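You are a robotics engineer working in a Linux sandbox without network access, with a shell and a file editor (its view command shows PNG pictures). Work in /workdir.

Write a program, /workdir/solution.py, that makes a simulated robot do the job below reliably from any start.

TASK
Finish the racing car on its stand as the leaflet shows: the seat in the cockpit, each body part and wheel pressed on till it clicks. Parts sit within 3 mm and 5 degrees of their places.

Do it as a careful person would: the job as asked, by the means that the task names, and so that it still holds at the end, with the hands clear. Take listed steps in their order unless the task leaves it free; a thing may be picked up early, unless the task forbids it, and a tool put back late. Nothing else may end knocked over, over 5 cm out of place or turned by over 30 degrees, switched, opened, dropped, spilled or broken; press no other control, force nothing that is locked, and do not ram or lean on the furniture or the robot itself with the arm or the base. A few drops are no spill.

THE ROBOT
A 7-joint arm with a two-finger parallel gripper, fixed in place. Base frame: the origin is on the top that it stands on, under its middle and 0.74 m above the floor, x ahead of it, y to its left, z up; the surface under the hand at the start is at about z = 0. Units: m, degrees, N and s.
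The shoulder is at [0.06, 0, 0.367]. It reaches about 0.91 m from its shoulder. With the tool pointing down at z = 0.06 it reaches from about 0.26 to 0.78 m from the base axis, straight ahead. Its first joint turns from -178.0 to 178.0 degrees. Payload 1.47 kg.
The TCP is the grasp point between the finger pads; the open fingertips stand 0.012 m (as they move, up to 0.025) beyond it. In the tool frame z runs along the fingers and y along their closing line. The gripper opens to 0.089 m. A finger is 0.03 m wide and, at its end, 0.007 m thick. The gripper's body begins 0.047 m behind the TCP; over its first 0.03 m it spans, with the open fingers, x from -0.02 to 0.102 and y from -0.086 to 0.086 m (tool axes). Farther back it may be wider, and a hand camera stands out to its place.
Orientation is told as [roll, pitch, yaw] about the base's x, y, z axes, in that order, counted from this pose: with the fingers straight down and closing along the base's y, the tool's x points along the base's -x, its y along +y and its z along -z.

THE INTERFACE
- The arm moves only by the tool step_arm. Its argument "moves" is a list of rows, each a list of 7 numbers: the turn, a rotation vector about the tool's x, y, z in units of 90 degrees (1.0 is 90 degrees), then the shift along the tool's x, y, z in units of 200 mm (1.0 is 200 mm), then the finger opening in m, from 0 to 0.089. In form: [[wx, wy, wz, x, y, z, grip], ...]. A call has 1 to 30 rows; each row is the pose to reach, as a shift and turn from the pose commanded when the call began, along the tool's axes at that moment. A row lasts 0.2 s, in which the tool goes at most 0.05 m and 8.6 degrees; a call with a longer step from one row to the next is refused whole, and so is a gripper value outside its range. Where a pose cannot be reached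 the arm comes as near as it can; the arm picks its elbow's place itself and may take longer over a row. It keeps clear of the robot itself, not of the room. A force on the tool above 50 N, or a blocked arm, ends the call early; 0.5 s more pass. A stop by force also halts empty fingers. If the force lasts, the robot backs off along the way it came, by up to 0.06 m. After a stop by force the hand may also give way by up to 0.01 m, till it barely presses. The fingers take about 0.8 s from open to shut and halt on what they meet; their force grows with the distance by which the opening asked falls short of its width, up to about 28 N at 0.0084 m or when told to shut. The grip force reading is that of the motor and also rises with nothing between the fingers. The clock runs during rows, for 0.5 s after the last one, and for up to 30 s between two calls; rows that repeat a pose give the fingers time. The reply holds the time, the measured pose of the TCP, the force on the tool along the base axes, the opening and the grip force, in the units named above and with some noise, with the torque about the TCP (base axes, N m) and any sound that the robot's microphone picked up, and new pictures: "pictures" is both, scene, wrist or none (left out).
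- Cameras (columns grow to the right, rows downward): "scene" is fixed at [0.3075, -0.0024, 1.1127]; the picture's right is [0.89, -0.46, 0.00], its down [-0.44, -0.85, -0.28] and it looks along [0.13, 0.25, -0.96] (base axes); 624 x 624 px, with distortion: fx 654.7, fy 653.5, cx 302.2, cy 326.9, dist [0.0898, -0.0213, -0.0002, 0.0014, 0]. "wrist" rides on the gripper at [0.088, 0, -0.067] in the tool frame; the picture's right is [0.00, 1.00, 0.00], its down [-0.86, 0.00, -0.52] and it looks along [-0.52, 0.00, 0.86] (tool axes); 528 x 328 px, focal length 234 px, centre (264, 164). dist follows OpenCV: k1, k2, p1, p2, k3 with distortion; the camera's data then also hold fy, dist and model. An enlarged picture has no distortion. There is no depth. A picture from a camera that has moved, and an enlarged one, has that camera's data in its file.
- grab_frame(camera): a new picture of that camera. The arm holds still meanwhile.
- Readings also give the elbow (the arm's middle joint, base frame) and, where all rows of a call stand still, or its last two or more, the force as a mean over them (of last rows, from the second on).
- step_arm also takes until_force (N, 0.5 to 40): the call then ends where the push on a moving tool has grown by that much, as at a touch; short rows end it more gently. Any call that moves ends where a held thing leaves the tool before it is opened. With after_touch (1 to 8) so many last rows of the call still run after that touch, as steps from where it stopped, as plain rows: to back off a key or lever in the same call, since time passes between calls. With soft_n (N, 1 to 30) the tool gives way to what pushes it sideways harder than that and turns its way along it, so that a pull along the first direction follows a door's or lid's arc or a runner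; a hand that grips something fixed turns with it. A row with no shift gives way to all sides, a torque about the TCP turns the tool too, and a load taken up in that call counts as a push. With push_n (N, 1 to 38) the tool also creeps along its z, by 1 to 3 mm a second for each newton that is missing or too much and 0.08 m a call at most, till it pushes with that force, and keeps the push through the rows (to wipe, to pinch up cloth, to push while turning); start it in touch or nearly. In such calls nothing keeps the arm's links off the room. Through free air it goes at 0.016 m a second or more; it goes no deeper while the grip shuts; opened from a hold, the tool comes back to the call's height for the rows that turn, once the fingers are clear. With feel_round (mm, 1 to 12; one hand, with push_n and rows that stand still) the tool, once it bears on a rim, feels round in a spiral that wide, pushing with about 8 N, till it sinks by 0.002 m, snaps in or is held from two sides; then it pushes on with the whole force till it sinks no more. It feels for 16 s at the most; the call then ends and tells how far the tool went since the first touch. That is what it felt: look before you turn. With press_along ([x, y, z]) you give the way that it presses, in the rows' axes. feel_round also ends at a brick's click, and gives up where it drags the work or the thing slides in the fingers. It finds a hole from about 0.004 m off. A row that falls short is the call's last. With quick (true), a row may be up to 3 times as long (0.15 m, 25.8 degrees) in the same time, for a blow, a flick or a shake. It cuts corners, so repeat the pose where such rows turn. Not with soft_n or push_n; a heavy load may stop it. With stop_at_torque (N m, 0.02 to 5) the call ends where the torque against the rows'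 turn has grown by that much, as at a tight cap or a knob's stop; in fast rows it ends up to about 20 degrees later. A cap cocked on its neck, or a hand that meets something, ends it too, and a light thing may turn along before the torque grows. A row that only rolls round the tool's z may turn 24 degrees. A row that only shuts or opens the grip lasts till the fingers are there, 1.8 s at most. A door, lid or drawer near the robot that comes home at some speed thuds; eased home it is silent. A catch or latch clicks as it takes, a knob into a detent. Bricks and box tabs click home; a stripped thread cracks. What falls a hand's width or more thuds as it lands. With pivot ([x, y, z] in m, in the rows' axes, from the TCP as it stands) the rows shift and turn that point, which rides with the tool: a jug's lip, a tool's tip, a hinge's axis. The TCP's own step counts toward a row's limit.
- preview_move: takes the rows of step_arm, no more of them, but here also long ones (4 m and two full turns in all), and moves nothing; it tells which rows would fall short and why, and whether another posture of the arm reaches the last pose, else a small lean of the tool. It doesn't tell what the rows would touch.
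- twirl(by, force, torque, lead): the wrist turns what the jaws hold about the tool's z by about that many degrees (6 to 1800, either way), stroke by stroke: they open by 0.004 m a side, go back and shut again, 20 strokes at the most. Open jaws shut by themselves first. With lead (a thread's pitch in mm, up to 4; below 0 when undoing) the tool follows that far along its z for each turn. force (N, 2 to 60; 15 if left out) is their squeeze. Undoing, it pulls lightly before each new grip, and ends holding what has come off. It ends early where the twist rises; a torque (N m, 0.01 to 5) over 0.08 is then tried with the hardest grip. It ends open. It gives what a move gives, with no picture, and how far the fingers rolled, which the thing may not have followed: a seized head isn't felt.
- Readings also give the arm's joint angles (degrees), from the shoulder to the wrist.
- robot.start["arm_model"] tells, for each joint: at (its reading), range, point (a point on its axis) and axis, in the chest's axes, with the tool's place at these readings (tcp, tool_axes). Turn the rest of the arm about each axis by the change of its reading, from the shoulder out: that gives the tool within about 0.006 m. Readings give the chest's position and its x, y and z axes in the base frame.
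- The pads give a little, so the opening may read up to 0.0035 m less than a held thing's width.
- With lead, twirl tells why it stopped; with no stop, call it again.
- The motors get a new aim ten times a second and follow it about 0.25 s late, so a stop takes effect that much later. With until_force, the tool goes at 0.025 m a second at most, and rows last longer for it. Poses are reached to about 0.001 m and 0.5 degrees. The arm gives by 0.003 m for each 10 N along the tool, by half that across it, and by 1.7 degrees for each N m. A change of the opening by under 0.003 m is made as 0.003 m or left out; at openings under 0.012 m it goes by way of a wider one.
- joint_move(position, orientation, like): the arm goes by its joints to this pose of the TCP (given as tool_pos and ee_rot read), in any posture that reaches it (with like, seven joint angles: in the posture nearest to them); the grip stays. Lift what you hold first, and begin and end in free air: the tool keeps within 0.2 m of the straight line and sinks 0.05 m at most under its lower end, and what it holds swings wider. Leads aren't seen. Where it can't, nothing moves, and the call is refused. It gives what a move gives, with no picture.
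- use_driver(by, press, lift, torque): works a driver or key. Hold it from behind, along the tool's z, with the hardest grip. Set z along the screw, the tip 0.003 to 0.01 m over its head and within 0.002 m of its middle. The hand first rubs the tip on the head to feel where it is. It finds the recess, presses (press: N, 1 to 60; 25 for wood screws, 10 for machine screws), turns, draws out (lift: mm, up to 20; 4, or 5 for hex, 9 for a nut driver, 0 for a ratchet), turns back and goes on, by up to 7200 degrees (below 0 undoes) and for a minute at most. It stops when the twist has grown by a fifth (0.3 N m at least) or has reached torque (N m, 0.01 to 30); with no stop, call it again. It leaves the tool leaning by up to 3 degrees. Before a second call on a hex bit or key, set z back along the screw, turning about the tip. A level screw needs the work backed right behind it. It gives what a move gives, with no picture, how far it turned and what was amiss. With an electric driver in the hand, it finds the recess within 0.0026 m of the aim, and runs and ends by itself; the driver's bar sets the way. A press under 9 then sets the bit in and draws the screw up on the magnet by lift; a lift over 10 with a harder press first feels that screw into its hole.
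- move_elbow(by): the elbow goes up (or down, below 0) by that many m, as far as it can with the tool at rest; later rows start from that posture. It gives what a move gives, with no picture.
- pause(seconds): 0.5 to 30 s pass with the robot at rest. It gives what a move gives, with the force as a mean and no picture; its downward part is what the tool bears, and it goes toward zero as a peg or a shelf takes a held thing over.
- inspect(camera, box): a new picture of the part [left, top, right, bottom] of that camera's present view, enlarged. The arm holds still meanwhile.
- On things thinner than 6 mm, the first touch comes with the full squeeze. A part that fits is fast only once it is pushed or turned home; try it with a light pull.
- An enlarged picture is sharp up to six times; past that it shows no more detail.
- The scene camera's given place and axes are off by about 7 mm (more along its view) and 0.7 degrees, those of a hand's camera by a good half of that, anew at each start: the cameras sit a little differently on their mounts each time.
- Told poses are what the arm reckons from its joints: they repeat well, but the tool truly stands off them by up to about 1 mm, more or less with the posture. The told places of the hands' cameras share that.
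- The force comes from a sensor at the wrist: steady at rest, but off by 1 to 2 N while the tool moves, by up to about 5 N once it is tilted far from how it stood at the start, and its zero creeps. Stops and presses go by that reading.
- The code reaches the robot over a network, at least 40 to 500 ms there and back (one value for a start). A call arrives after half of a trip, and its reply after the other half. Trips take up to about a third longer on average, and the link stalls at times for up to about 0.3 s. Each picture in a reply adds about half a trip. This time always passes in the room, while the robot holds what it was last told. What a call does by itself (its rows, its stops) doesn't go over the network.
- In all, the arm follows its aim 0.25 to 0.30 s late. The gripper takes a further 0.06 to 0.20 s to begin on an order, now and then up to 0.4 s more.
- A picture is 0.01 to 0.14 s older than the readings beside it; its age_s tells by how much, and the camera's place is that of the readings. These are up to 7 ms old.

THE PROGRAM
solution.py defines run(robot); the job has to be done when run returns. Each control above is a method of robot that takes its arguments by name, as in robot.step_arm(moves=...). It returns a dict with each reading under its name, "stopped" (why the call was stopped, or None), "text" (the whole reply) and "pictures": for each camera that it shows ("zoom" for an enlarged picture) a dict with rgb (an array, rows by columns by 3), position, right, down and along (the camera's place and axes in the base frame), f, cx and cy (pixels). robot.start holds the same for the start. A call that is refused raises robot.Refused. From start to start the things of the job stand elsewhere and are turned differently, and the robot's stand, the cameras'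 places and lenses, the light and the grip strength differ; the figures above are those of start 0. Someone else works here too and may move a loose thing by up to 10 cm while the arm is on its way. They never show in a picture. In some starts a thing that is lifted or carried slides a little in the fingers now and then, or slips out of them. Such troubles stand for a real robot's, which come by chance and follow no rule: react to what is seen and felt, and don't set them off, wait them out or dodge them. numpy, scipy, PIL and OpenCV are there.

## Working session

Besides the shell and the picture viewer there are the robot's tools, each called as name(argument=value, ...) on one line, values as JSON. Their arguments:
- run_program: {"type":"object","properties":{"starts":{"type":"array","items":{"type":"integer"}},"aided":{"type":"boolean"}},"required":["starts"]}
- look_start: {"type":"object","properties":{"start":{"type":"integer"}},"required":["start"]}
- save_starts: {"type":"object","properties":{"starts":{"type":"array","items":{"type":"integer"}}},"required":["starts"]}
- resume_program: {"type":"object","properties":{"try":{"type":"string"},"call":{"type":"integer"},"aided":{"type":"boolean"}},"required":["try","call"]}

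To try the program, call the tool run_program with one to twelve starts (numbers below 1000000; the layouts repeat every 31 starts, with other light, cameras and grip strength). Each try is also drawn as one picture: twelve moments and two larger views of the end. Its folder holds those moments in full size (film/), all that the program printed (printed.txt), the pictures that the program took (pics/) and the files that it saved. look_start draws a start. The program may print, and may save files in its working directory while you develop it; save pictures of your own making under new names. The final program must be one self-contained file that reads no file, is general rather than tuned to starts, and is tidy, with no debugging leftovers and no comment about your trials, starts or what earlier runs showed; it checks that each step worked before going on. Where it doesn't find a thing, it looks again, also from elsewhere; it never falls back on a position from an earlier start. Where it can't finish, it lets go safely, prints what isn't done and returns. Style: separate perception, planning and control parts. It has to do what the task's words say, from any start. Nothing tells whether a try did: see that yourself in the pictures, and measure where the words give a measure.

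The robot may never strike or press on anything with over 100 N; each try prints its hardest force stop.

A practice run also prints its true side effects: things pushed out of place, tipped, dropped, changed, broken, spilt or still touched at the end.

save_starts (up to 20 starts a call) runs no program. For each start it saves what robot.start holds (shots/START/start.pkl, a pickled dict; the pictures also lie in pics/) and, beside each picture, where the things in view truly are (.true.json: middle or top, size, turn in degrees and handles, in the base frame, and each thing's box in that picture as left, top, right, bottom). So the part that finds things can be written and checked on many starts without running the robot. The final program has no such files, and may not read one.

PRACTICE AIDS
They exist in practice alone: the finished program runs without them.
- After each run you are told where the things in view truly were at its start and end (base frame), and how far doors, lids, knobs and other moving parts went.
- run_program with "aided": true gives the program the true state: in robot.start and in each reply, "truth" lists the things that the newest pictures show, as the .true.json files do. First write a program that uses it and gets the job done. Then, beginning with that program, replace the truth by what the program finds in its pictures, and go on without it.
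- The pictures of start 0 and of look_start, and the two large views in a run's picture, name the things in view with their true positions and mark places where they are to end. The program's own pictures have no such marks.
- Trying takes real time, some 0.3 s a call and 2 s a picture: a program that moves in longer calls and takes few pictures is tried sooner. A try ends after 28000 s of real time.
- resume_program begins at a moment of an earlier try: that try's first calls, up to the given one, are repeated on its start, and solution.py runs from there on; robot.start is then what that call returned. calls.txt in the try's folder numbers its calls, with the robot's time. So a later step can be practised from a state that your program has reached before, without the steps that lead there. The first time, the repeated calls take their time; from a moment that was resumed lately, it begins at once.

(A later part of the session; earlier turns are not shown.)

```bash
cd /workdir && ls && ls src dev && wc -l src/* && cp -r src dev/src_v4 && cat dev/build.sh && cat dev/e6.py && cat dev/hooks.py
```

```text
dev
pics
runs
shots
solution.py
src
start0
v
dev:
base.py
build.sh
cal0.py
cal17.npy
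cal25.npy
chassis.pkl
cowl.pkl
e1.py
e2.py
e3.py
e4.py
e5.py
e6.py
e_common.py
exp_head.py
exp_survey.py
fit_chassis.py
fit_more.py
fit_parts.py
fits.py
foil.pkl
hooks.py
layouts.py
lib.py
m2.py
mont.py
nose.pkl
overlay_scene.py
pod.pkl
rtyre.pkl
seat.pkl
spoiler.pkl
src_v1
src_v2
src_v3
subst.py
sum.sh
t1.py
t2.py
t_chassis.py
t_mc.py
t_parts.py
t_plan.py
t_route.py
t_seat.py
t_tint.py
t_why.py
t_why2.py
t_why3.py
t_why4.py
tints.py
ytyre.pkl

src:
10_geometry.py
20_shapes.py
30_edges.py
40_search.py
45_lookout.py
50_routes.py
55_grips.py
60_arm.py
70_job.py
  172 src/10_geometry.py
  168 src/20_shapes.py
  199 src/30_edges.py
  211 src/40_search.py
  198 src/45_lookout.py
  146 src/50_routes.py
  273 src/55_grips.py
  122 src/60_arm.py
  436 src/70_job.py
 1925 total
#!/bin/bash
cd /workdir; cat src/*.py "$@" > solution.py; python3 -m py_compile solution.py && rm -rf __pycache__

# fault injection: a flipped wrist once, and one drop of each part at a random point of its carry
import zlib
def run(robot):
    _B.append(_Count(robot)); B=Builder(_B[0]); arm,eyes=B.arm,B.eyes
    rng=np.random.default_rng(zlib.crc32(robot.start['pictures']['wrist']['rgb'].tobytes())+SEED)
    B.get_bearings(); B.search(); eyes.note_cradles()
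    if FLIP:
        g=from_polar(arm.polar()[0],0.4,0.35,150); B.travel(g); j=B.planner.joints.solve(g); arm.swing(g,np.r_[j[:4],j[4]-170,-j[5],j[6]+170]); _print('flipped',arm.joints)
    fol=arm.follow; state={'armed':False}
    def follow(poses,**k):
        import sys
        if state['armed'] and B.held and sys._getframe(1).f_code.co_name=='travel' and len(poses)>2:
            state['armed']=False; n=int(rng.integers(max(1,int(len(poses)*LATE)),len(poses)+1))
            fol(poses[:n-1]); g=arm.grip; arm.squeezing=False; arm.grip=g+0.03; arm.step(poses[n-1:n+1])
            log('  DROP',B.held.load.name,six(inverse(eyes.car.pose)@arm.tool@B.held.load.pose)); arm.grip=g; arm.step([arm.aim]*2)
            raise Trouble('INJECTED')
        return fol(poses,**k)
    arm.follow=follow
    for where in STEPS:
        state['armed']=rng.random()<RATE
        if not B.finish(where):
            _print('FAILED',where.title); B.stand_clear()
            B.travel(B.lookout_pose(bearing(eyes.car.middle))); v=eyes.view_of(eyes.car); _overlay(v,[],[],'failed')
            break
    B.stand_clear()
SEED,FLIP,RATE,LATE=0,True,1.0,0.0


# ---- development hooks
np.set_printoptions(precision=2,suppress=True,linewidth=200)
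_B=[]; _N=[0]; _LOG=open('log.txt','w') if __name__!='lib' else None
def log(*a):
    print(*a,file=_LOG,flush=True)
def six(T): return np.r_[T[:3,3]*1000,np.degrees(rotation_vector(T))].round(2)
def _overlay(view,bodies,others,tag):
    im=view.rgb.astype(np.uint8).copy()
    for b in bodies:
        o=Outline(view,b.solids,inverse(view.camera)@b.pose,[(c.solids,inverse(view.camera)@c.pose) for c in list(bodies)+list(others) if c is not b],6)
        for p in o.pixels: cv2.circle(im,tuple(int(v*16) for v in p-0.5),12,(255,0,255),-1,8,4)
    _N[0]+=1; cv2.putText(im,f'{_N[0]} {tag}',(4,14),0,0.45,(0,0,255)); cv2.imwrite(f'o{_N[0]:03d}.jpg',im[...,::-1]); return _N[0]
import pickle
_DUMP=open('fits.pkl','wb')
def _plain(b): return (b.name,[(s.stuff,s.points.astype(np.float32),s.plain) for s in b.solids] if b.name not in SHAPES else None,b.pose)
def _dump(who,view,bodies,others,*rest):
    pickle.dump((who,_N[0]+1,cv2.imencode('.jpg',view.rgb.astype(np.uint8),[cv2.IMWRITE_JPEG_QUALITY,98,cv2.IMWRITE_JPEG_SAMPLING_FACTOR,cv2.IMWRITE_JPEG_SAMPLING_FACTOR_444])[1].tobytes(),view.f,view.centre,view.told,view.camera,[_plain(b) for b in bodies if b],[_plain(b) for b in others],rest),_DUMP); _DUMP.flush()
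_fit=fit
def fit(body,views,others,spreads,reaches,frame=np.eye(4)):
    import sys
    b,s=_fit(body,views,others,spreads,reaches,frame); who=sys._getframe(1).f_code.co_name
    if who=='fit_load':
        who='load_in'
        if spreads is SLID: return b,s
    if who in('refine','load_in','part_on_car'): _dump(who,views[0],[body,b],others,spreads,reaches,frame)
    if who not in('recognise','find_chassis'):
        h=pose(frame[:3,:3],body.middle); n=_overlay(views[0],[b],others,f'{who} {body.name} {s:.2f}') if who!='car_seen_in' else 0
        log(f'   fit#{n} {who} {body.name} sup {s:.2f} moved',six(inverse(h)@b.pose@inverse(body.pose)@h))
    return b,s
_rec=recognise
def recognise(view,spot,width,resting,known):
    b,sp=_rec(view,spot,width,resting,known); _dump('recognise',view,[b],known,spot,width,[_plain(r) for r in resting]); n=_overlay(view,[b] if b else [],known,f'recognise {b and b.name}')
    log(f'   rec#{n}',spot.round(3).tolist(),b and (b.name,b.pose[:3,3].round(4).tolist(),round(heading(b.pose),1),round(float(b.pose[2,2]),2),round(float(sp),2))); return b,sp
def _wrap(cls,name,after):
    f=getattr(cls,name)
    def g(self,*a,**k):
        try: r=f(self,*a,**k)
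        except Trouble as t: log('  !',name,t); raise
        after(self,r,*a,**k); return r
    setattr(cls,name,g)
class _Count:
    def __init__(s,r): s._r=r; s.n=0; s.start=r.start; s.Refused=r.Refused; s.t=0
    def __getattr__(s,k):
        f=getattr(s._r,k)
        def g(**a):
            s.n+=1
            try: r=f(**a)
            except s.Refused as e: log('   refused',k,e); raise
            s.t=r.get('t',s.t); txt=s.txt=r['text']
            if k=='preview_move' and 'fall short' in txt: log('   preview',txt[:200])
            if r.get('stopped') or any(w in txt for w in('heard',)) or a.get('until_force',0)>8 or 'push_n' in a:
                log(f'   call {s.n} {k}',{q:v for q,v in a.items() if q!='moves'},(r.get('stopped') or '').replace('the force on the tool changed by as much as was asked','FORCE').split('; the commanded')[0],'|',' / '.join(l for l in txt.split('\n') if not l.startswith(('joint','elbow','chest','ee_rot','t:','tool_pos','stopped','moment','finger'))))
            return r
        return g
_wrap(Lookout,'calibrate',lambda s,r,v: log('calibrate',r,six(s.mount),six(s.car.pose)))
_wrap(Planner,'pick',lambda s,r,part,*a,**k: k.get('direct') is not None or log('  pick',part.name,r and (r.grip.key[4:],round(r.opening,4),r.draw.round(3).tolist(),r.grip.firm)))
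_wrap(Builder,'travel',lambda s,r,g: log(f'  travel -> {to_polar(g)} j {s.arm.joints.round().tolist()} call {_B[0].n}'))
_wrap(Builder,'finish',lambda s,r,w: log(f'== {w.title} {r} call {_B[0].n} t {_B[0].t}'))
_wrap(Lookout,'part_on_car',lambda s,r,w: log('  on car',r[1],r[0] and six(inverse(s.car.pose@w.pose)@r[0].pose)))
_wrap(Lookout,'refine',lambda s,r,p: log('  refine',p.name,r and six(r.pose)))
_wrap(Builder,'get_bearings',lambda s,r: log('leaflet centre',six(s.eyes.leaflet.pose@shift(0,0.0965,0))))
_wrap(Lookout,'load_in',lambda s,r,v,l: r is l or log('  slid',r and six(r.pose@inverse(l.pose)),r and _overlay(v,[r.at(s.tool_in(v)@r.pose)],s.known(v),'slid')))
_wrap(Arm,'raise_elbow',lambda s,r: log('  elbow',s.joints.round().tolist(),six(inverse(s.aim)@s.tool),_B[0].txt.split('\n')[0][:100]))
_wrap(Arm,'push',lambda s,r,d,f,*a: log('  push',f,r,(s.tool[:3,3]*1000).round(1)))
_wrap(Arm,'feel',lambda s,r,d,f: log('  feel',f,(s.tool[:3,3]*1000).round(1)))
_wrap(Arm,'swing',lambda s,r,g,a: log('  swing',r,s.joints.round().tolist()))
_wrap(Builder,'set_down',lambda s,r: log('  set down'))
_wrap(Builder,'search',lambda s,r: log('  searched; missing',s.eyes.missing()))
_fr=facing_right
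def facing_right(wheel,view):
    r=_fr(wheel,view); eye = carry(inverse(wheel.pose), view.camera[:3, 3])
    hub = wheel.solids[-1].points * [np.sign(eye[0]), 1, 1]
    pixels = view.project(carry(wheel.pose, [hub * [1, k, k] for k in np.linspace(0.3, 0.9, 7)]))
    _, redness, blueness = np.moveaxis(view.sample(view.tints, pixels), -1, 0)
    log(f'   facing eye {eye[0]/np.linalg.norm(eye):.2f} gold {(redness - blueness > 0.2).mean():.2f} flipped',r is not wheel); return r

_wrap(Arm,'follow',lambda s,r,poses,**k: r or s.stopped or log('  ~ follow short',six(inverse(poses[-1])@s.tool),_B[0].txt.replace('\n',' / ')))
_print=print
def print(*a,**k):
    if 'file' not in k: _print('>>',*a,file=_LOG,flush=True)
    if 'file' in k or ':' in str(a[0]): _print(*a,**k)
_run=run
def run(robot):
    _B.append(_Count(robot)); _run(_B[0])
```

```bash
cd /workdir && cat src/10_geometry* src/20_shapes*
```

```text
import contextlib
import functools
import itertools
import math
from collections import namedtuple

import cv2
import numpy as np
from scipy.spatial import ConvexHull

MM = 0.001
EX, EY, EZ = np.eye(3)


# ======================================================================
# Geometry: poses are 4 x 4 matrices, things are unions of convex solids
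# ======================================================================

def pose(rotation=np.eye(3), position=(0.0, 0.0, 0.0)):
    matrix = np.eye(4)
    matrix[:3, :3], matrix[:3, 3] = rotation, position
    return matrix


def shift(*xyz):
    return pose(position=xyz[0] if len(xyz) == 1 else xyz)


def rotation(vector):
    return cv2.Rodrigues(np.array(vector, float))[0]


def rotation_vector(matrix):
    return cv2.Rodrigues(np.ascontiguousarray(matrix[:3, :3]))[0].ravel()


def turn(axis, degrees):
    return pose(rotation(np.asarray(axis) * math.radians(degrees)))


def hinge_between(first, second):
    """Axis and degrees of the least turn that takes one unit vector to another."""
    axis = np.cross(first, second)
    if np.linalg.norm(axis) < 1e-6:
        axis = np.cross(first, EX if abs(first[0]) < 0.9 else EY)
    return axis / np.linalg.norm(axis), math.degrees(math.acos(np.clip(first @ second, -1.0, 1.0)))


def turn_onto(first, second):
    return turn(*hinge_between(first, second))


def nudge(six):
    """The pose for three shifts followed by a rotation vector."""
    return pose(rotation(six[3:6]), six[:3])


def inverse(matrix):
    return pose(matrix[:3, :3].T, -matrix[:3, :3].T @ matrix[:3, 3])


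def carry(matrix, points):
    return np.asarray(points) @ matrix[:3, :3].T + matrix[:3, 3]


def heading(matrix):
    """Degrees by which a pose's y axis is turned about the vertical."""
    return math.degrees(math.atan2(-matrix[0, 1], matrix[1, 1]))


def apart(first, second):
    """Distance (m) and angle (degrees) between two poses."""
    step = inverse(first) @ second
    return np.linalg.norm(step[:3, 3]), math.degrees(np.linalg.norm(rotation_vector(step)))


def agree(first, second, distance, degrees):
    return bool(np.less(apart(first, second), (distance, degrees)).all())


def wrap(degrees):
    return (degrees + 180.0) % 360.0 - 180.0


class Solid:
    """A convex piece, given by points in mm. Its outline is matched to pictures unless it is plain."""

    def __init__(self, stuff, points, plain=False):
        self.stuff, self.plain = stuff, plain
        self.points = np.array(points, float) * MM
        self.planes = np.unique(ConvexHull(self.points).equations.round(7), axis=0)
        self.middle = (self.points.min(0) + self.points.max(0)) / 2
        self.radius = np.linalg.norm(self.points - self.middle, axis=1).max()

    def hit(self, eye, rays):
        """How far each ray from the eye runs till it enters the solid; infinite where it misses."""
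        gaps = self.planes[:, :3] @ eye + self.planes[:, 3]
        rates = rays @ self.planes[:, :3].T
        rates[np.abs(rates) < 1e-9] = 1e-9
        runs = -gaps / rates
        enter = np.where(rates < 0, runs, 0.0).max(1)
        leave = np.where(rates > 0, runs, np.inf).min(1)
        return np.where(enter < leave, enter, np.inf)

    def gap(self, points):
        """How far all the points lie outside one and the same face."""
        return ((points @ self.planes[:, :3].T).min(0) + self.planes[:, 3]).max()


class Body:
    """A named shape at a pose."""

    def __init__(self, name, solids, where=np.eye(4)):
        self.name, self.solids, self.pose = name, solids, where
        self.points = [carry(where, solid.points) for solid in solids]
        self.lows = np.array([points.min(0) for points in self.points])
        self.highs = np.array([points.max(0) for points in self.points])
        self.low, self.high = self.lows.min(0), self.highs.max(0)
        self.middle = (self.low + self.high) / 2

    def at(self, where):
        return Body(self.name, self.solids, where)

    def gap(self, others, enough):
        """A lower bound on the distance from the other bodies, negative in a clash; at most what is enough."""
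        least = enough
        for other in others:
            if max((other.low - self.high).max(), (self.low - other.high).max()) >= least:
                continue
            boxes = np.maximum(other.lows - self.highs[:, None], self.lows[:, None] - other.highs).max(2)
            into_own, into_other = inverse(self.pose), inverse(other.pose)
            for mine, theirs in np.argwhere(boxes < least):
                gap = max(boxes[mine, theirs], self.solids[mine].gap(carry(into_own, other.points[theirs])))
                if gap < least:
                    least = min(least, max(gap, other.solids[theirs].gap(carry(into_other, self.points[mine]))))
        return least


def corners(x, y, z, bevel=0.0):
    """Corner points of a box with these ranges, its edges cut by the bevel."""
    if not bevel:
        return list(itertools.product(x, y, z))
    inner = [(low + bevel, high - bevel) for low, high in (x, y, z)]
    return corners(x, *inner[1:]) + corners(inner[0], y, inner[2]) + corners(*inner[:2], z)


def prism(x, outline):
    """Points of an outline in y and z, drawn out over a range of x."""
    return [(side, y, z) for side in x for y, z in outline]


def lathe(y, z, profile, sides=20):
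    """Points of a round piece along x through (y, z); the profile lists (x, radius)."""
    angles = np.arange(sides) * 2 * math.pi / sides
    return [(x, y + r * math.cos(a), z + r * math.sin(a)) for x, r in profile for a in angles]


def loft(stations, squareness):
    """Points of a shell on a flat foot; the stations list (y, left, right, height)."""
    angles = np.radians([0, 6, 18, 32, 45, 58, 72, 84, 90])
    arch = np.c_[np.cos(angles), np.sin(angles)].clip(0) ** (2 / squareness)
    arch = np.r_[arch, arch[:-1] * [-1, 1]]
    return [((left + right) / 2 + (right - left) / 2 * across, y, height * up)
            for y, left, right, height in stations for across, up in arch]


def mirrored(points):
    return [(-x, y, z) for x, y, z in points]


def both_sides(stuff, points, plain=False):
    return [Solid(stuff, points, plain), Solid(stuff, mirrored(points), plain)]


# ======================================================================
# The kit, in mm. The car's nose points along -y; parts stand on z = 0
# ======================================================================

def span(half, middle=0.0):
    return middle - half, middle + half


def stud(x, y, z):
    return (corners(span(3, x), span(7, y), (z, z + 4.9)) + corners(span(1.5, x), span(5.5, y), (z + 6.4,)))


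def axle(y, collar):
    """Collar, stub and wishbones on both sides; the collar's outer face stands at x = collar."""
    wishbones = corners((10,), span(19, y), (33, 48)) + corners((collar - 5,), span(3, y), span(3, AXLE_HEIGHT))
    return (both_sides("dark", lathe(y, AXLE_HEIGHT, [(collar - 4.75, 5.9), (collar, 5.9)]))
            + both_sides("steel", lathe(y, AXLE_HEIGHT, [(collar, 2.9), (collar + 12.3, 2.9)], 8), plain=True)
            + both_sides("dark", wishbones, plain=True))


def tyre(ring, half):
    return ([Solid("dark", lathe(0, 0, [(-half, 18.4), (2 - half, 20.9), (half - 2, 20.9), (half, 18.4)], 32))]
            + both_sides(ring, lathe(0, 0, [(half - 0.1, 18.05), (half + 0.05, 18.05)], 24))
            + both_sides("dark", lathe(0, 0, [(half - 0.1, 15.25), (half + 0.1, 15.25)], 24))
            + [Solid("gold", lathe(0, 0, [(half, HUB_RADIUS), (half + 0.15, HUB_RADIUS)], 16), plain=True)])


def symmetric_loft(stations, squareness):
    return loft([(y, -half, half, height) for y, half, height in stations], squareness)


AXLE_HEIGHT, HUB_RADIUS = 49.6, 12.5
FRONT_AXLE, REAR_AXLE = -82.7, 93.3
FLOOR_PLAN = [(16, -50.6), (41.9, -20.7), (41.9, 57.2), (16, 69.1)]
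CHASSIS = [
    Solid("dark", corners(span(7.9), (-144.6, -100), (29.0, 32.7), 0.4)),
    Solid("dark", corners(span(11.85), (-102.5, -38.8), (31.0, 49.5), 1.1)),
    Solid("dark", corners(span(14.8), (5.4, 113.0), (30.7, 49.3), 1.1)),
    Solid("dark", corners(span(9.9), (110, 139.15), (33.5, 49.3), 1.1)),
    Solid("dark", [(side * x, y, z) for x, y in FLOOR_PLAN for side in (-1, 1) for z in (30.7, 33.25)]),
    Solid("brown", corners(span(33.9), (-73.7, 76.0), (0, 9.1), 0.4)),
    Solid("teal", corners(span(15), (-38.8, -32.15), (33.25, 55.5), 0.9)),
    Solid("teal", corners(span(15), (0.55, 5.4), (33.25, 55.5), 0.9)),
    Solid("teal", corners(span(14), (-37, 4), (33.25, 36.0)), plain=True),
    *both_sides("teal", corners((10.4, 15), (-38.8, 5.4), (33.25, 55.5), 0.9)),
    *[Solid("white", stud(*at)) for at in [(0, -130.8, 32.7), (0, -72.75, 49.5), (0, 41.3, 49.3), (0, 125.25, 49.3),
                                           (28.55, 17.3, 33.25), (-28.55, 17.3, 33.25)]],
    *axle(FRONT_AXLE, 39.9),
    *axle(REAR_AXLE, 35.9),
]
SEAT = [
    Solid("yellow", corners(span(9.9), span(15.85), (0, 8.85), 0.9)),
    Solid("yellow", prism(span(9), [(0.15, 8.5), (15.85, 8.5), (15.9, 34.8), (15, 35.7), (9.7, 35.7), (8.8, 34.8)])
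          + prism(span(9.9), [(1.05, 8.5), (14.95, 8.5), (15, 34.8), (9.7, 34.8)])),
]
POD = loft([(y, -12.8, outer, height) for y, outer, height in [
    (-28.4, 10.9, 20.1), (-25.4, 12.15, 22.5), (-19.3, 12.6, 23.05), (-8.1, 12.65, 22.6), (2, 12.6, 21.75),
    (10.15, 10.7, 19.3), (18.3, 7.5, 15.9), (28.4, -0.1, 9.45)]], 4.7)
NOSE = symmetric_loft([(-50.3, 4.3, 4.5), (-44.3, 6.1, 6.9), (-34.2, 7.85, 9.8), (-20.1, 9.5, 12.85), (0, 11.1, 15.7),
                       (25.2, 12.5, 17.4), (50.3, 13.6, 17.85)], 4.9)
COWL = symmetric_loft([(-50.45, 13.15, 32.9), (-46.4, 14.15, 35.2), (-38.4, 14.7, 35.2), (-26.2, 14.65, 33.0),
                       (-12.1, 14.55, 29.4), (5, 12.9, 23.05), (28.3, 9.85, 14.3), (50.45, 6.05, 6.9)], 4.2)
AEROFOIL = [
    Solid("white", corners(span(8), (-9.6, 12.3), (0, 13), 0.7)),
    *both_sides("white", prism((8, 49.9), [(-13.3, 0.65), (-13.3, 1.65), (3.35, 3.6), (3.35, 2.1)])),
    *both_sides("teal", prism((13.1, 49.9), [(3.4, 4.65), (3.4, 3.45), (12.8, 9.3), (12.8, 10.5)])),
    *both_sides("white", prism((49.9, 52.3), [(-14.45, 0), (14, 0), (14.2, 14.8), (-2.2, 13.2), (-14.45, 6.1)])),
]
SPOILER = [
    *both_sides("teal", prism((26.1, 28.25), [(-7, 0), (9.5, 0), (13.55, 19), (13.6, 40.7), (-13.1, 38.7), (-13.1, 20.2)])),
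    Solid("white", prism(span(26.1), [(-11.15, 28.85), (-11.15, 28.5), (1.45, 31.65), (1.45, 32.0)])),
    Solid("white", prism(span(26.1), [(1.9, 33.15), (1.9, 32.8), (12.55, 38.75), (12.55, 39.1)])),
    Solid("dark", corners(span(7.9), (-12.05, 9.5), (0, 9.9), 0.6)),
    Solid("dark", corners(span(26.1), (-6.7, 8.2), (9.1, 9.8))),
]
SHAPES = {
    "seat": SEAT, "right pod": [Solid("teal", POD)], "left pod": [Solid("teal", mirrored(POD))],
    "cowl": [Solid("white", COWL)], "aerofoil": AEROFOIL, "nose": [Solid("teal", NOSE)], "spoiler": SPOILER,
    "front wheel": tyre("yellow", 10.5), "rear wheel": tyre("red", 13.5),
}
CRADLE = [Solid("wood", corners(span(18), span(15), (0, 1.5))),
          Solid("wood", corners(span(18), (11, 15), (0, 5))), Solid("wood", corners(span(18), (-15, -11), (0, 5)))]
LEAFLET = [Solid("white", prism(span(212.5), [(-3, 0), (139, 268), (148, 268), (160, 0)]))]
ROBOT_STAND = Body("stand", [Solid("dark", corners((-235, 145), (-135, 225), (65, 100)), plain=True),
                             Solid("white", corners(span(75, 60), span(75), (100, 450)), plain=True)])
FULL_OPENING = 0.089
FINGER_ENDS = [0, 1, 3, 4]


def is_wheel(body):
    return body.name.endswith("wheel")


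def tipped(body):
    """Degrees by which a part is off standing upright; a wheel stands on its tread."""
    if is_wheel(body):
        return math.degrees(math.asin(min(1.0, abs(body.pose[2, 0]))))
    return math.degrees(math.acos(np.clip(body.pose[2, 2], -1.0, 1.0)))


def is_upright(body):
    return tipped(body) < 10


def spun_towards(wheel, direction):
    """A wheel turned on its axle so that its z axis comes nearest to the direction."""
    local = wheel.pose[:3, :3].T @ direction
    return wheel.at(wheel.pose @ turn(EX, math.degrees(math.atan2(-local[1], local[2]))))


def on_table(body):
    """The body moved so that it touches the table, with its middle over the origin."""
    return body.at(shift(*-body.middle[:2], -body.low[2]) @ body.pose)


@functools.cache
def balanced_points(name):
    """A part's outermost points, counted from its centre of mass."""
    points = np.concatenate([solid.points for solid in SHAPES[name]])
    wedges = np.concatenate([solid.points[ConvexHull(solid.points).simplices] for solid in SHAPES[name]])
    tips = np.concatenate([[solid.points.mean(0)] * len(ConvexHull(solid.points).simplices) for solid in SHAPES[name]])
    volumes = np.abs(np.linalg.det(wedges - tips[:, None]))
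    return points[ConvexHull(points).vertices] - volumes @ (wedges.sum(1) + tips) / 4 / volumes.sum()


@functools.cache
def resting(name):
    """The ways in which a part can lie on the table, the upright one first."""
    part, points = Body(name, SHAPES[name]), balanced_points(name)
    downs = [-EZ]
    faces = ConvexHull(points).equations
    for down in (EX, -EX) if is_wheel(part) else faces[np.argsort(-faces[:, 3]), :3]:
        ring = [down + 0.14 * np.cross(down, way) for way in itertools.product((-0.7, 0, 0.7), repeat=3)]
        heights = (points @ np.transpose(ring / np.linalg.norm(ring, axis=1, keepdims=True))).max(0)
        if (points @ down).max() < min(heights.min() + 1e-6, 30 * MM) and (np.array(downs) @ down).max() < 0.9:
            downs.append(down)
    return [on_table(part.at(turn_onto(down, -EZ))) for down in downs]


def fingertip(opening):
    """How far the fingertips stand beyond the TCP; the fingers swing on links."""
    return math.sqrt(0.055 ** 2 - (opening / 2 - 0.009) ** 2) - 0.030


@functools.cache
def hand_solids(millimetres):
    inner, tip = millimetres / 2, fingertip(millimetres * MM) / MM
    finger = [corners(span(16), (inner, inner + 7), (tip - 52, tip)),
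              corners(span(9), (inner, inner + 7), (tip - 5,)) + corners(span(9), (inner, inner + 14), (tip - 52, tip - 13)),
              corners(span(19), (max(inner - 6, 0), inner + 22), (tip - 40,))
              + corners(span(19), (0, inner + 42), (-80, min(tip - 52, -47)))]
    rest = [corners(span(38), span(52), (-140, -70)), corners((72, 105), span(17), (-90, -54)),
            corners((30, 90), span(17), (-135, -85)), corners((-63, -38), span(25), (-125, -78)),
            corners(span(48), span(48), (-290, -140), 14)]
    return [Solid("dark", points, plain=True)
            for points in finger + [[(x, -y, z) for x, y, z in points] for points in finger] + rest]


def hand(tool, opening):
    """The gripper with its camera and wrist, in the tool's axes."""
    return Body("hand", hand_solids(round(opening / MM)), tool)


def fingers(tool, opening):
    """The part of the hand that its camera sees."""
    return Body("hand", hand_solids(round(opening / MM))[:6], tool)
```

```bash
cd /workdir && cat src/30_edges* src/40_search*
```

```text
# ======================================================================
# Perception: colours, outlines and fitting a shape to pictures
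# ======================================================================

TINTS = {
    "wood": (0.00, 0.00, 0.00),
    "white": (0.15, -0.12, 0.19),
    "teal": (-0.25, -0.85, 0.20),
    "yellow": (-0.25, 0.15, -0.80),
    "red": (-1.10, 0.74, 0.00),
    "dark": (-1.00, -0.10, 0.19),
    "brown": (-0.86, 0.05, 0.08),
    "steel": (-0.12, -0.08, 0.14),
    "gold": (-0.70, 0.25, -0.45),
}
TINT_SPREAD = np.array([0.45, 0.10, 0.10])
# Upright teal faces mirror the wood and keep only so small a part of their tint.
TEAL_GAIN = 3.0
STUFFS = list(TINTS)
TINT_TABLE = np.array([TINTS[stuff] for stuff in STUFFS])


def tints_of(rgb):
    """Brightness, redness and blueness on a log scale, counted from those of the table's wood."""
    red, green, blue = np.moveaxis(np.log(cv2.GaussianBlur(rgb, (0, 0), 0.7) + 15.0), -1, 0)
    colours = np.stack([green, red - green, blue - green], -1)
    wooden = (red - blue > 0.31) & (red - blue < 0.8) & (green > 4.6)
    wood = np.median(colours[wooden], 0) if wooden.mean() > 0.03 else (5.2, 0.15, -0.28)
    return (colours - wood).astype(np.float32)


class View:
    """A picture with its camera. The mount is the camera's true pose in its told pose."""

    def __init__(self, picture, mount=np.eye(4)):
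        self.rgb = picture["rgb"].astype(np.float32)
        self.f, self.centre = picture["f"], np.array([picture["cx"], picture["cy"]])
        self.size = np.array(self.rgb.shape[1::-1])
        axes = np.column_stack([picture["right"], picture["down"], picture["along"]])
        left, _, right = np.linalg.svd(axes)
        self.told = pose(left @ right, picture["position"])
        self.camera = self.told @ mount
        self.tints = tints_of(self.rgb)

    def pixels(self, seen):
        """Where points in the camera's axes fall in the picture."""
        return seen[..., :2] / np.maximum(seen[..., 2:], 1e-3) * self.f + self.centre

    def project(self, points):
        return self.pixels(carry(inverse(self.camera), points))

    def grain(self, point):
        """The width of a pixel at a point."""
        return max(carry(inverse(self.camera), point)[2], 0.02) / self.f

    def rays(self, pixels):
        """Directions through pixels, in the camera's axes, with a depth of one."""
        return np.c_[(pixels - self.centre) / self.f, np.ones(len(pixels))]

    def onto_level(self, pixels, height):
        rays = self.rays(pixels) @ self.camera[:3, :3].T
        runs = (height - self.camera[2, 3]) / np.minimum(rays[:, 2:], -1e-3)
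        return self.camera[:3, 3] + rays * runs

    def holds(self, pixels, margin=0):
        return ((pixels > margin) & (pixels < self.size - margin)).all(-1)

    def sample(self, layer, pixels):
        grid = (pixels - 0.5).astype(np.float32)
        return cv2.remap(layer, grid[..., 0], grid[..., 1], cv2.INTER_LINEAR, borderMode=cv2.BORDER_REPLICATE)


def first_hits(rays, bodies):
    """Depth, stuff and body number of what each camera ray meets first; bodies are (solids, pose in the camera)."""
    depth, stuff, owner = np.full(len(rays), np.inf), np.zeros(len(rays), int), np.full(len(rays), -1)
    units = rays / np.linalg.norm(rays, axis=1, keepdims=True)
    for number, (solids, seen) in enumerate(bodies):
        eye, local = inverse(seen)[:3, 3], rays @ seen[:3, :3]
        middles = carry(seen, [solid.middle for solid in solids])
        misses = (middles ** 2).sum(1)[:, None] - (middles @ units.T).clip(0) ** 2
        for solid, miss in zip(solids, misses):
            near = np.flatnonzero(miss < solid.radius ** 2)
            if len(near):
                runs = solid.hit(eye, local[near])
                first = runs < depth[near]
                chosen = near[first]
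                depth[chosen], stuff[chosen], owner[chosen] = runs[first], STUFFS.index(solid.stuff), number
    return depth, stuff, owner


class Outline:
    """Points on the visible borders between a shape's stuffs and what lies beside them."""

    def __init__(self, view, solids, seen, others, spacing):
        points, normals, stuffs = [np.zeros((0, 3))], [np.zeros((0, 2))], []
        for solid in solids:
            ahead = carry(seen, solid.points)
            if solid.plain or ahead[:, 2].min() < 0.01:
                continue
            flat = view.pixels(ahead)
            ring = cv2.convexHull(flat.astype(np.float32), returnPoints=False).ravel()
            follow = np.roll(ring, -1)
            sides = flat[follow] - flat[ring]
            lengths = np.linalg.norm(sides, axis=1) + 1e-9
            ends = np.cumsum(lengths)
            stops = np.arange(spacing / 2, ends[-1], spacing)
            side = np.searchsorted(ends, stops)
            share = 1 - (ends[side] - stops) / lengths[side]
            first, second = solid.points[ring[side]], solid.points[follow[side]]
            points.append(first + share[:, None] * (second - first))
            normals.append(sides[side, ::-1] * [1, -1] / lengths[side, None])
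            stuffs += [STUFFS.index(solid.stuff)] * len(side)
        self.points, self.normals = np.concatenate(points), np.concatenate(normals)
        self.inner = self.outer = np.array(stuffs, int)
        self.pixels = view.pixels(carry(seen, self.points))
        self.keep(view.holds(self.pixels, 3))
        rays = view.rays(np.r_[self.pixels - self.normals, self.pixels + 2 * self.normals])
        depth, stuff, owner = (part.reshape(2, -1) for part in first_hits(rays, [(solids, seen)] + others))
        own_depth = carry(seen, self.points)[:, 2]
        self.outer = stuff[1]
        self.keep((owner[0] == 0) & (stuff[0] == self.inner) & (stuff[1] != self.inner)
                  & (depth[1] > own_depth - 3 * MM - 4 * own_depth / view.f))

    def keep(self, chosen):
        for name in ("points", "normals", "pixels", "inner", "outer"):
            setattr(self, name, getattr(self, name)[chosen])

    def match(self, view, reach):
        """Looks across the outline for the change of stuff; sets each point's offset (px) and strength."""
        self.offsets = self.strengths = np.zeros(len(self.points))
        if not len(self.points):
            return self
        reach = int(math.ceil(reach))
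        span = int(np.clip(reach // 3, 3, 8))
        steps = np.arange(-reach - span, reach + span) + 0.5
        lines = self.pixels[:, None] + self.normals[:, None] * steps[:, None]
        along = self.normals[:, None, ::-1] * [1, -1]
        tints, rgb = (sum(view.sample(layer, lines + k * along) for k in (-1.2, 0, 1.2)) / 3
                      for layer in (view.tints, view.rgb))
        change = TINT_TABLE[self.inner] - TINT_TABLE[self.outer]
        weights = change / TINT_SPREAD ** 2
        weights /= (weights * change).sum(1, keepdims=True)
        weights[self.inner == STUFFS.index("teal")] *= TEAL_GAIN
        inside = ((tints - TINT_TABLE[self.outer][:, None]) * weights[:, None]).sum(2).clip(-0.3, 1.2)
        sums = np.c_[np.zeros(len(inside)), np.cumsum(inside, 1)]
        at = np.arange(span, span + 2 * reach + 1)
        falls = sum((2 * sums[:, at] - sums[:, at - k] - sums[:, at + k]) / k for k in (2, span)) / 2
        best = (falls * (1 - 0.4 * np.linspace(-1, 1, len(at)) ** 2)).argmax(1)
        rows = np.arange(len(best))
        window = rgb[rows[:, None], at[best][:, None] + np.arange(-3, 3)]
        slopes = (np.diff(window, axis=1) * (window[:, -1:] - window[:, :1])).sum(2).clip(1e-6) ** 2
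        self.offsets = best - reach + slopes @ np.arange(-2, 3) / slopes.sum(1)
        self.strengths = (falls[rows, best] / 0.6).clip(0, 1) * view.holds(lines[rows, at[best]], 3)
        return self


def adjust(solids, views, place, others, spreads, reaches):
    """Finds the numbers for which place(numbers, view) lays the shape on its edges in every view.

    The spreads tell how far each number may be from zero, the reaches how far (m) each round looks for
    edges. Also returns the share of the outline that lies on an edge, and how uncertain each number is."""
    numbers, probes = np.zeros(len(spreads)), np.eye(len(spreads)) * 1e-6
    prior = np.diag(1 / np.square(spreads))
    for reach in reaches:
        slopes, misses, weights, slack = [], [], [], []
        for view in views:
            seen = place(numbers, view)
            grain = max(seen[2, 3], 0.02) / view.f
            spacing = np.clip(max(1.5 * MM, reach / 2) / grain, 2.5, 14)
            outline = Outline(view, solids, seen, others(numbers, view), spacing).match(view, max(2.5, reach / grain))
            moved = np.array([view.pixels(carry(place(numbers + probe, view), outline.points)) for probe in probes])
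            slopes.append(((moved - outline.pixels) * outline.normals).sum(2).T * grain / 1e-6)
            misses.append(outline.offsets * grain)
            weights.append(outline.strengths ** 2)
            slack.append(np.full(len(outline.points), max(0.3 * MM, 0.5 * grain, reach / 5)))
        slopes, misses, weights, slack = map(np.concatenate, (slopes, misses, weights, slack))
        step = np.zeros(len(spreads))
        for softness in (4, 3, 2, 1, 1, 1):
            trust = weights / (1 + ((misses - slopes @ step) / (softness * slack)) ** 2) / (2 * slack) ** 2
            firmness = slopes.T @ (slopes * trust[:, None]) + prior
            step = np.linalg.solve(firmness, slopes.T @ (trust * misses) - prior @ numbers)
        numbers = numbers + step
    on_edge = (weights > 0.12) & (np.abs(misses - slopes @ step) < 2 * slack)
    return numbers, on_edge.sum() / max(len(on_edge), 15), np.sqrt(np.diag(np.linalg.inv(firmness)))


def fit(body, views, others, spreads, reaches, frame=np.eye(4)):
    """Moves a body onto its edges. The six spreads hold for shifts and turns along the frame's axes."""
    hinge = pose(frame[:3, :3], body.middle)

    def placed(numbers):
        return hinge @ nudge(numbers) @ inverse(hinge) @ body.pose

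    near = {view: [(other.solids, inverse(view.camera) @ other.pose) for other in others] for view in views}
    numbers, support, _ = adjust(body.solids, views, lambda numbers, view: inverse(view.camera) @ placed(numbers),
                                 lambda _, view: near[view], spreads, reaches)
    return body.at(placed(numbers)), support


# ======================================================================
# Perception: finding things by their colours
# ======================================================================

# Rows: the stuff expected. Columns: the stuff seen (wood, white, teal, yellow, red, dark).
AGREEMENT = np.array([[0.0, -0.4, -0.7, -0.7, -0.7, -0.4],
                      [-0.5, 1.0, -1.0, -1.0, -1.0, 0.0],
                      [-1.0, -0.2, 1.0, -1.0, -1.0, 0.1],
                      [-0.6, -1.0, -1.0, 1.0, -1.0, -0.3],
                      [-0.3, -1.0, -1.0, -1.0, 1.0, 0.1],
                      [-0.7, 0.0, -0.7, -0.5, -0.5, 1.0],
                      [0.0, 0.0, -1.0, -1.0, -0.5, 0.3],
                      [0.0, 0.3, -1.0, -1.0, -1.0, 0.3],
                      [0.3, 0.0, -1.0, 1.0, 0.6, 0.4]], np.float32)
UNPAINTED = 255


def ramp(values, low, high):
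    return ((values - low) / (high - low)).clip(0, 1)


def colour_shares(view):
    """For each pixel, how much it looks like wood, white, teal, yellow, red and dark stuff."""
    brightness, redness, blueness = np.moveaxis(view.tints, -1, 0)
    greyness = blueness - redness
    wooden = ((np.abs(greyness - 0.05) < 0.17) & (brightness > -0.3)).astype(np.float32)
    window = (int(0.08 * view.f / max(view.camera[2, 3], 0.1)) + 1,) * 2
    glare = cv2.blur(greyness * wooden, window) / (cv2.blur(wooden, window) + 0.05)
    teal, red = ramp(-redness, 0.25, 0.45), ramp(redness, 0.3, 0.5)
    yellow = ramp(-blueness, 0.25, 0.45) * (1 - red) * (1 - teal)
    plain = 1 - teal - red - yellow
    grey, dim = ramp(greyness - glare.clip(0), 0.08, 0.19), ramp(-brightness, 0.2, 0.55)
    white, dark = plain * grey * (1 - dim), plain * np.maximum(grey * dim, ramp(-brightness, 0.8, 1.2))
    return np.dstack([plain - white - dark, white, teal, yellow, red, dark])


def silhouettes(view, body):
    """Outline in the picture and stuff of each of a body's solids, the farthest first."""
    into_view = inverse(view.camera)
    ahead = [(carry(into_view, points), solid) for points, solid in zip(body.points, body.solids)]
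    ahead.sort(key=lambda piece: -np.linalg.norm(piece[0].mean(0)))
    return [(cv2.convexHull(view.pixels(points * [1, 1, 0] + points.clip(0.02) * EZ).astype(np.float32))[:, 0],
             STUFFS.index(solid.stuff)) for points, solid in ahead if points[:, 2].max() > 0.03]


def paint(canvas, shapes):
    for outline, stuff in shapes:
        cv2.fillConvexPoly(canvas, ((outline - 0.5) * 8).round().astype(np.int32), stuff, shift=3)
    return canvas


def grown(mask, pixels):
    side = 2 * max(1, round(pixels)) + 1
    return cv2.dilate(mask.astype(np.uint8), cv2.getStructuringElement(cv2.MORPH_ELLIPSE, (side, side))) > 0


class Evidence:
    """What a view shows beside the bodies that are already accounted for."""

    def __init__(self, view, known):
        self.view, self.shares = view, colour_shares(view)
        self.open = np.ones(view.size[::-1], bool)
        for body in known:
            self.cover(body)

    def cover(self, body):
        covered = paint(np.zeros(self.open.shape, np.uint8), [(ring, 1) for ring, _ in silhouettes(self.view, body)])
        self.open &= ~grown(covered, min(1 + 1.5 * MM / self.view.grain(body.middle), 6))

    def patches(self, stuffs, height, least, most):
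        """Middle and width (m) of each patch of these stuffs whose area (square mm) lies in the range."""
        mask = (self.shares[..., [STUFFS.index(stuff) for stuff in stuffs]].sum(2) > 0.6) & self.open
        _, _, boxes, middles = cv2.connectedComponentsWithStats(mask.astype(np.uint8))
        found = []
        for box, spot in zip(boxes[1:], self.view.onto_level(middles[1:] + 0.5, height)):
            grain = self.view.grain(spot)
            if least < box[4] * (grain / MM) ** 2 < most:
                found.append((spot, max(box[2:4]) * grain))
        return found

    def colour_round(self, body, stuff):
        """The area (square mm) that shows a stuff within a body's outline, and that close beside it."""
        grain, seen = self.view.grain(body.middle), self.shares[..., STUFFS.index(stuff)] > 0.6
        within = ~Evidence(self.view, [body]).open
        beside = (cv2.distanceTransform((~within).astype(np.uint8), cv2.DIST_L2, 3) < 0.012 / grain) & ~within
        return [(seen & self.open & area).sum() * (grain / MM) ** 2 for area in (within, beside)]

    def judge(self, bodies, slack):
        """Slides each body by up to the slack (m) to where the colours agree with it best.

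        Gives for each the area (square mm) that speaks for it, that area's share of what should show, and the body."""
        view, grain = self.view, self.view.grain(bodies[0].middle)
        cell = max(1, int(1.3 * MM / grain))
        free, rim = round(slack / grain / cell), 2 + round(3 * MM / grain / cell)
        drawn = [silhouettes(view, body) for body in bodies]
        if not all(drawn):
            return []
        spread = np.concatenate([outline for shapes in drawn for outline, _ in shapes]).clip(-view.size, 2 * view.size)
        corner = np.floor(spread.min(0)).astype(int) - rim * cell
        size = (np.ptp(spread, axis=0) / cell).astype(int) + 2 * rim + 2
        crop = np.c_[np.eye(2), free * cell - corner]
        layers = np.dstack([self.shares, np.ones(self.open.shape, np.float32)]) * self.open[..., None]
        layers = cv2.warpAffine(layers, crop, tuple((size + 2 * free) * cell), flags=cv2.INTER_NEAREST)
        layers = layers.reshape(-1, cell, size[0] + 2 * free, cell, 7).mean((1, 3))
        speaks = np.moveaxis(layers[..., :6] @ AGREEMENT.T, -1, 0).copy()
        verdicts = []
        for body, shapes in zip(bodies, drawn):
            stuffs = paint(np.full(size[::-1], UNPAINTED, np.uint8), [((ring - corner) / cell, k) for ring, k in shapes])
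            inside = stuffs != UNPAINTED
            stuffs[grown(inside, rim) & ~grown(inside, 1)] = 0
            scores = sum(cv2.matchTemplate(speaks[k], (stuffs == k).astype(np.float32), cv2.TM_CCORR)
                         for k in {0} | {k for _, k in shapes})
            _, score, _, (column, row) = cv2.minMaxLoc(scores)
            shown = layers[row:row + size[1], column:column + size[0], 6][inside].sum()
            pixel = view.project(body.middle)[None] + (np.array([column, row]) - free) * cell
            slid = shift(view.onto_level(pixel, body.middle[2])[0] - body.middle) @ body.pose
            verdicts.append((score * (grain * cell / MM) ** 2, score / max(shown, 0.35 * inside.sum(), 1), body.at(slid)))
        return sorted(verdicts, key=lambda verdict: -verdict[0])


def leeway(body):
    """How far a part on the table may be from a first guess: three shifts and three turns."""
    if not is_upright(body):
        return 15 * MM, 15 * MM, 1 * MM, 0.06, 0.06, 0.3
    return 15 * MM, 15 * MM, (1.2 if is_wheel(body) else 0.4) * MM, 0.004, 0.004, 0.3


def turned_about(body, spot, anchor, step):
    """The body at every so many degrees, with its anchor point over the spot."""
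    return [body.at(shift(*spot[:2], 0) @ turn(EZ, angle) @ shift(*-anchor[:2], 0) @ body.pose)
            for angle in range(0, 360, step)]


def find_chassis(view, known):
    """The bare chassis, found from the teal cockpit in its dark frame, or None."""
    evidence, bare = Evidence(view, known), Body("chassis", CHASSIS)
    cockpit = np.array([0, -16.7, 50]) * MM
    guesses = [verdict for spot, _ in evidence.patches(["teal"], cockpit[2], 600, 3500) if within_reach(spot, 0.85)
               for verdict in evidence.judge(turned_about(bare, spot, cockpit, 6), 12 * MM)[:1]]
    for area, share, body in sorted(guesses, key=lambda verdict: -verdict[0])[:3]:
        if area > 3000 and share > 0.3:
            body, support = fit(body, [view], known, (0.02, 0.02, 3 * MM, 0.01, 0.01, 0.1), (0.010, 0.006, 0.003))
            if support > 0.5:
                return body
    return None


def within_reach(spot, radius):
    return np.hypot(spot[0], spot[1]) < radius


def find_leaflet(views, hands, car):
    """The leaflet that stands behind the car: paper above its foot, wood before and beside it."""
    foot, rise, steps = np.linspace(-0.2, 0.2, 21), np.linspace(0.01, 0.06, 8), (2 * MM, 7 * MM)
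    paper = [(x, 0.532 * z, z) for x in foot for z in (*steps, 0.02)]
    paper += [(side * (0.21 - step), 0.532 * z, z) for side in (-1, 1) for step in steps for z in rise]
    wood = [(x, -y, 0) for x in foot for y in (*steps, 0.02)]
    wood += [(side * (0.21 + step), 0.532 * z, z) for side in (-1, 1) for step in steps for z in rise]
    signs = np.r_[np.ones(len(paper)), -np.ones(len(wood))]
    layers = []
    for view, holder in zip(views, hands):
        evidence = Evidence(view, [car, holder, ROBOT_STAND])
        layer = (evidence.shares[..., 1] - evidence.shares[..., 0]) * evidence.open
        layers.append(np.pad(layer[1:-1, 1:-1], 1))
    best = car.pose @ shift(0, 0.19, 0)
    for across, along, step, angles in ((0.3, 0.11, 0.006, np.arange(-14, 15, 2)), (0.01, 0.01, MM, np.arange(-2, 2.1, 0.4))):
        offsets = np.array(list(itertools.product(np.arange(-across, across, step), np.arange(-along, along, step), [0.0])))
        found = []
        for angle in angles:
            points = carry(best, carry(turn(EZ, angle), paper + wood) + offsets[:, None])
            scores = sum(view.sample(layer, view.project(points)) @ signs for view, layer in zip(views, layers))
            found.append((scores.max(), best @ shift(offsets[scores.argmax()]) @ turn(EZ, angle)))
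        score, best = max(found, key=lambda entry: entry[0])
    return Body("leaflet", LEAFLET, best) if score > 0.3 * len(signs) else None


def facing_right(wheel, view):
    """The wheel, turned about if the view shows that its gold hub is on the other side."""
    eye = carry(inverse(wheel.pose), view.camera[:3, 3])
    hub = wheel.solids[-1].points * [np.sign(eye[0]), 1, 1]
    pixels = view.project(carry(wheel.pose, [hub * [1, k, k] for k in np.linspace(0.3, 0.9, 7)]))
    if abs(eye[0] - hub[0, 0]) < 0.25 * np.linalg.norm(eye) or not view.holds(pixels).all():
        return wheel
    _, redness, blueness = np.moveaxis(view.sample(view.tints, pixels), -1, 0)
    golden = (redness - blueness > 0.2).mean() > 0.25
    return wheel if golden == (eye[0] > 0) else wheel.at(wheel.pose @ turn(EZ, 180))


def recognise(view, spot, width, candidates, known):
    """Which of the candidate bodies lies at a patch, fitted to the view, and its outline's support; None if none does."""
    evidence = Evidence(view, known)
    guesses = []
    for body in candidates:
        reach = max(width, np.linalg.norm((body.high - body.low)[:2])) / 2
        guesses += evidence.judge(turned_about(body, spot, body.middle, 15), min(reach, 0.06))
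    finalists = []
    for _, share, body in sorted(guesses, key=lambda verdict: -verdict[0]):
        if len(finalists) < 7 and share > 0.15 and not any(
                other.name == body.name and apart(other.pose, body.pose)[1] < 40 for other in finalists):
            finalists.append(body)
    verdicts = []
    for body in finalists:
        body, support = fit(body, [view], known, leeway(body), (0.007, 0.004, 0.002, 0.001))
        verdicts += [(area * (1 + support), body, support) for area, share, _ in evidence.judge([body], 0)
                     if share > 0.4 and support > 0.4]
    if not verdicts:
        return None, 0.0
    _, best, support = max(verdicts, key=lambda verdict: verdict[0])
    return facing_right(best, view) if is_wheel(best) else best, support
```

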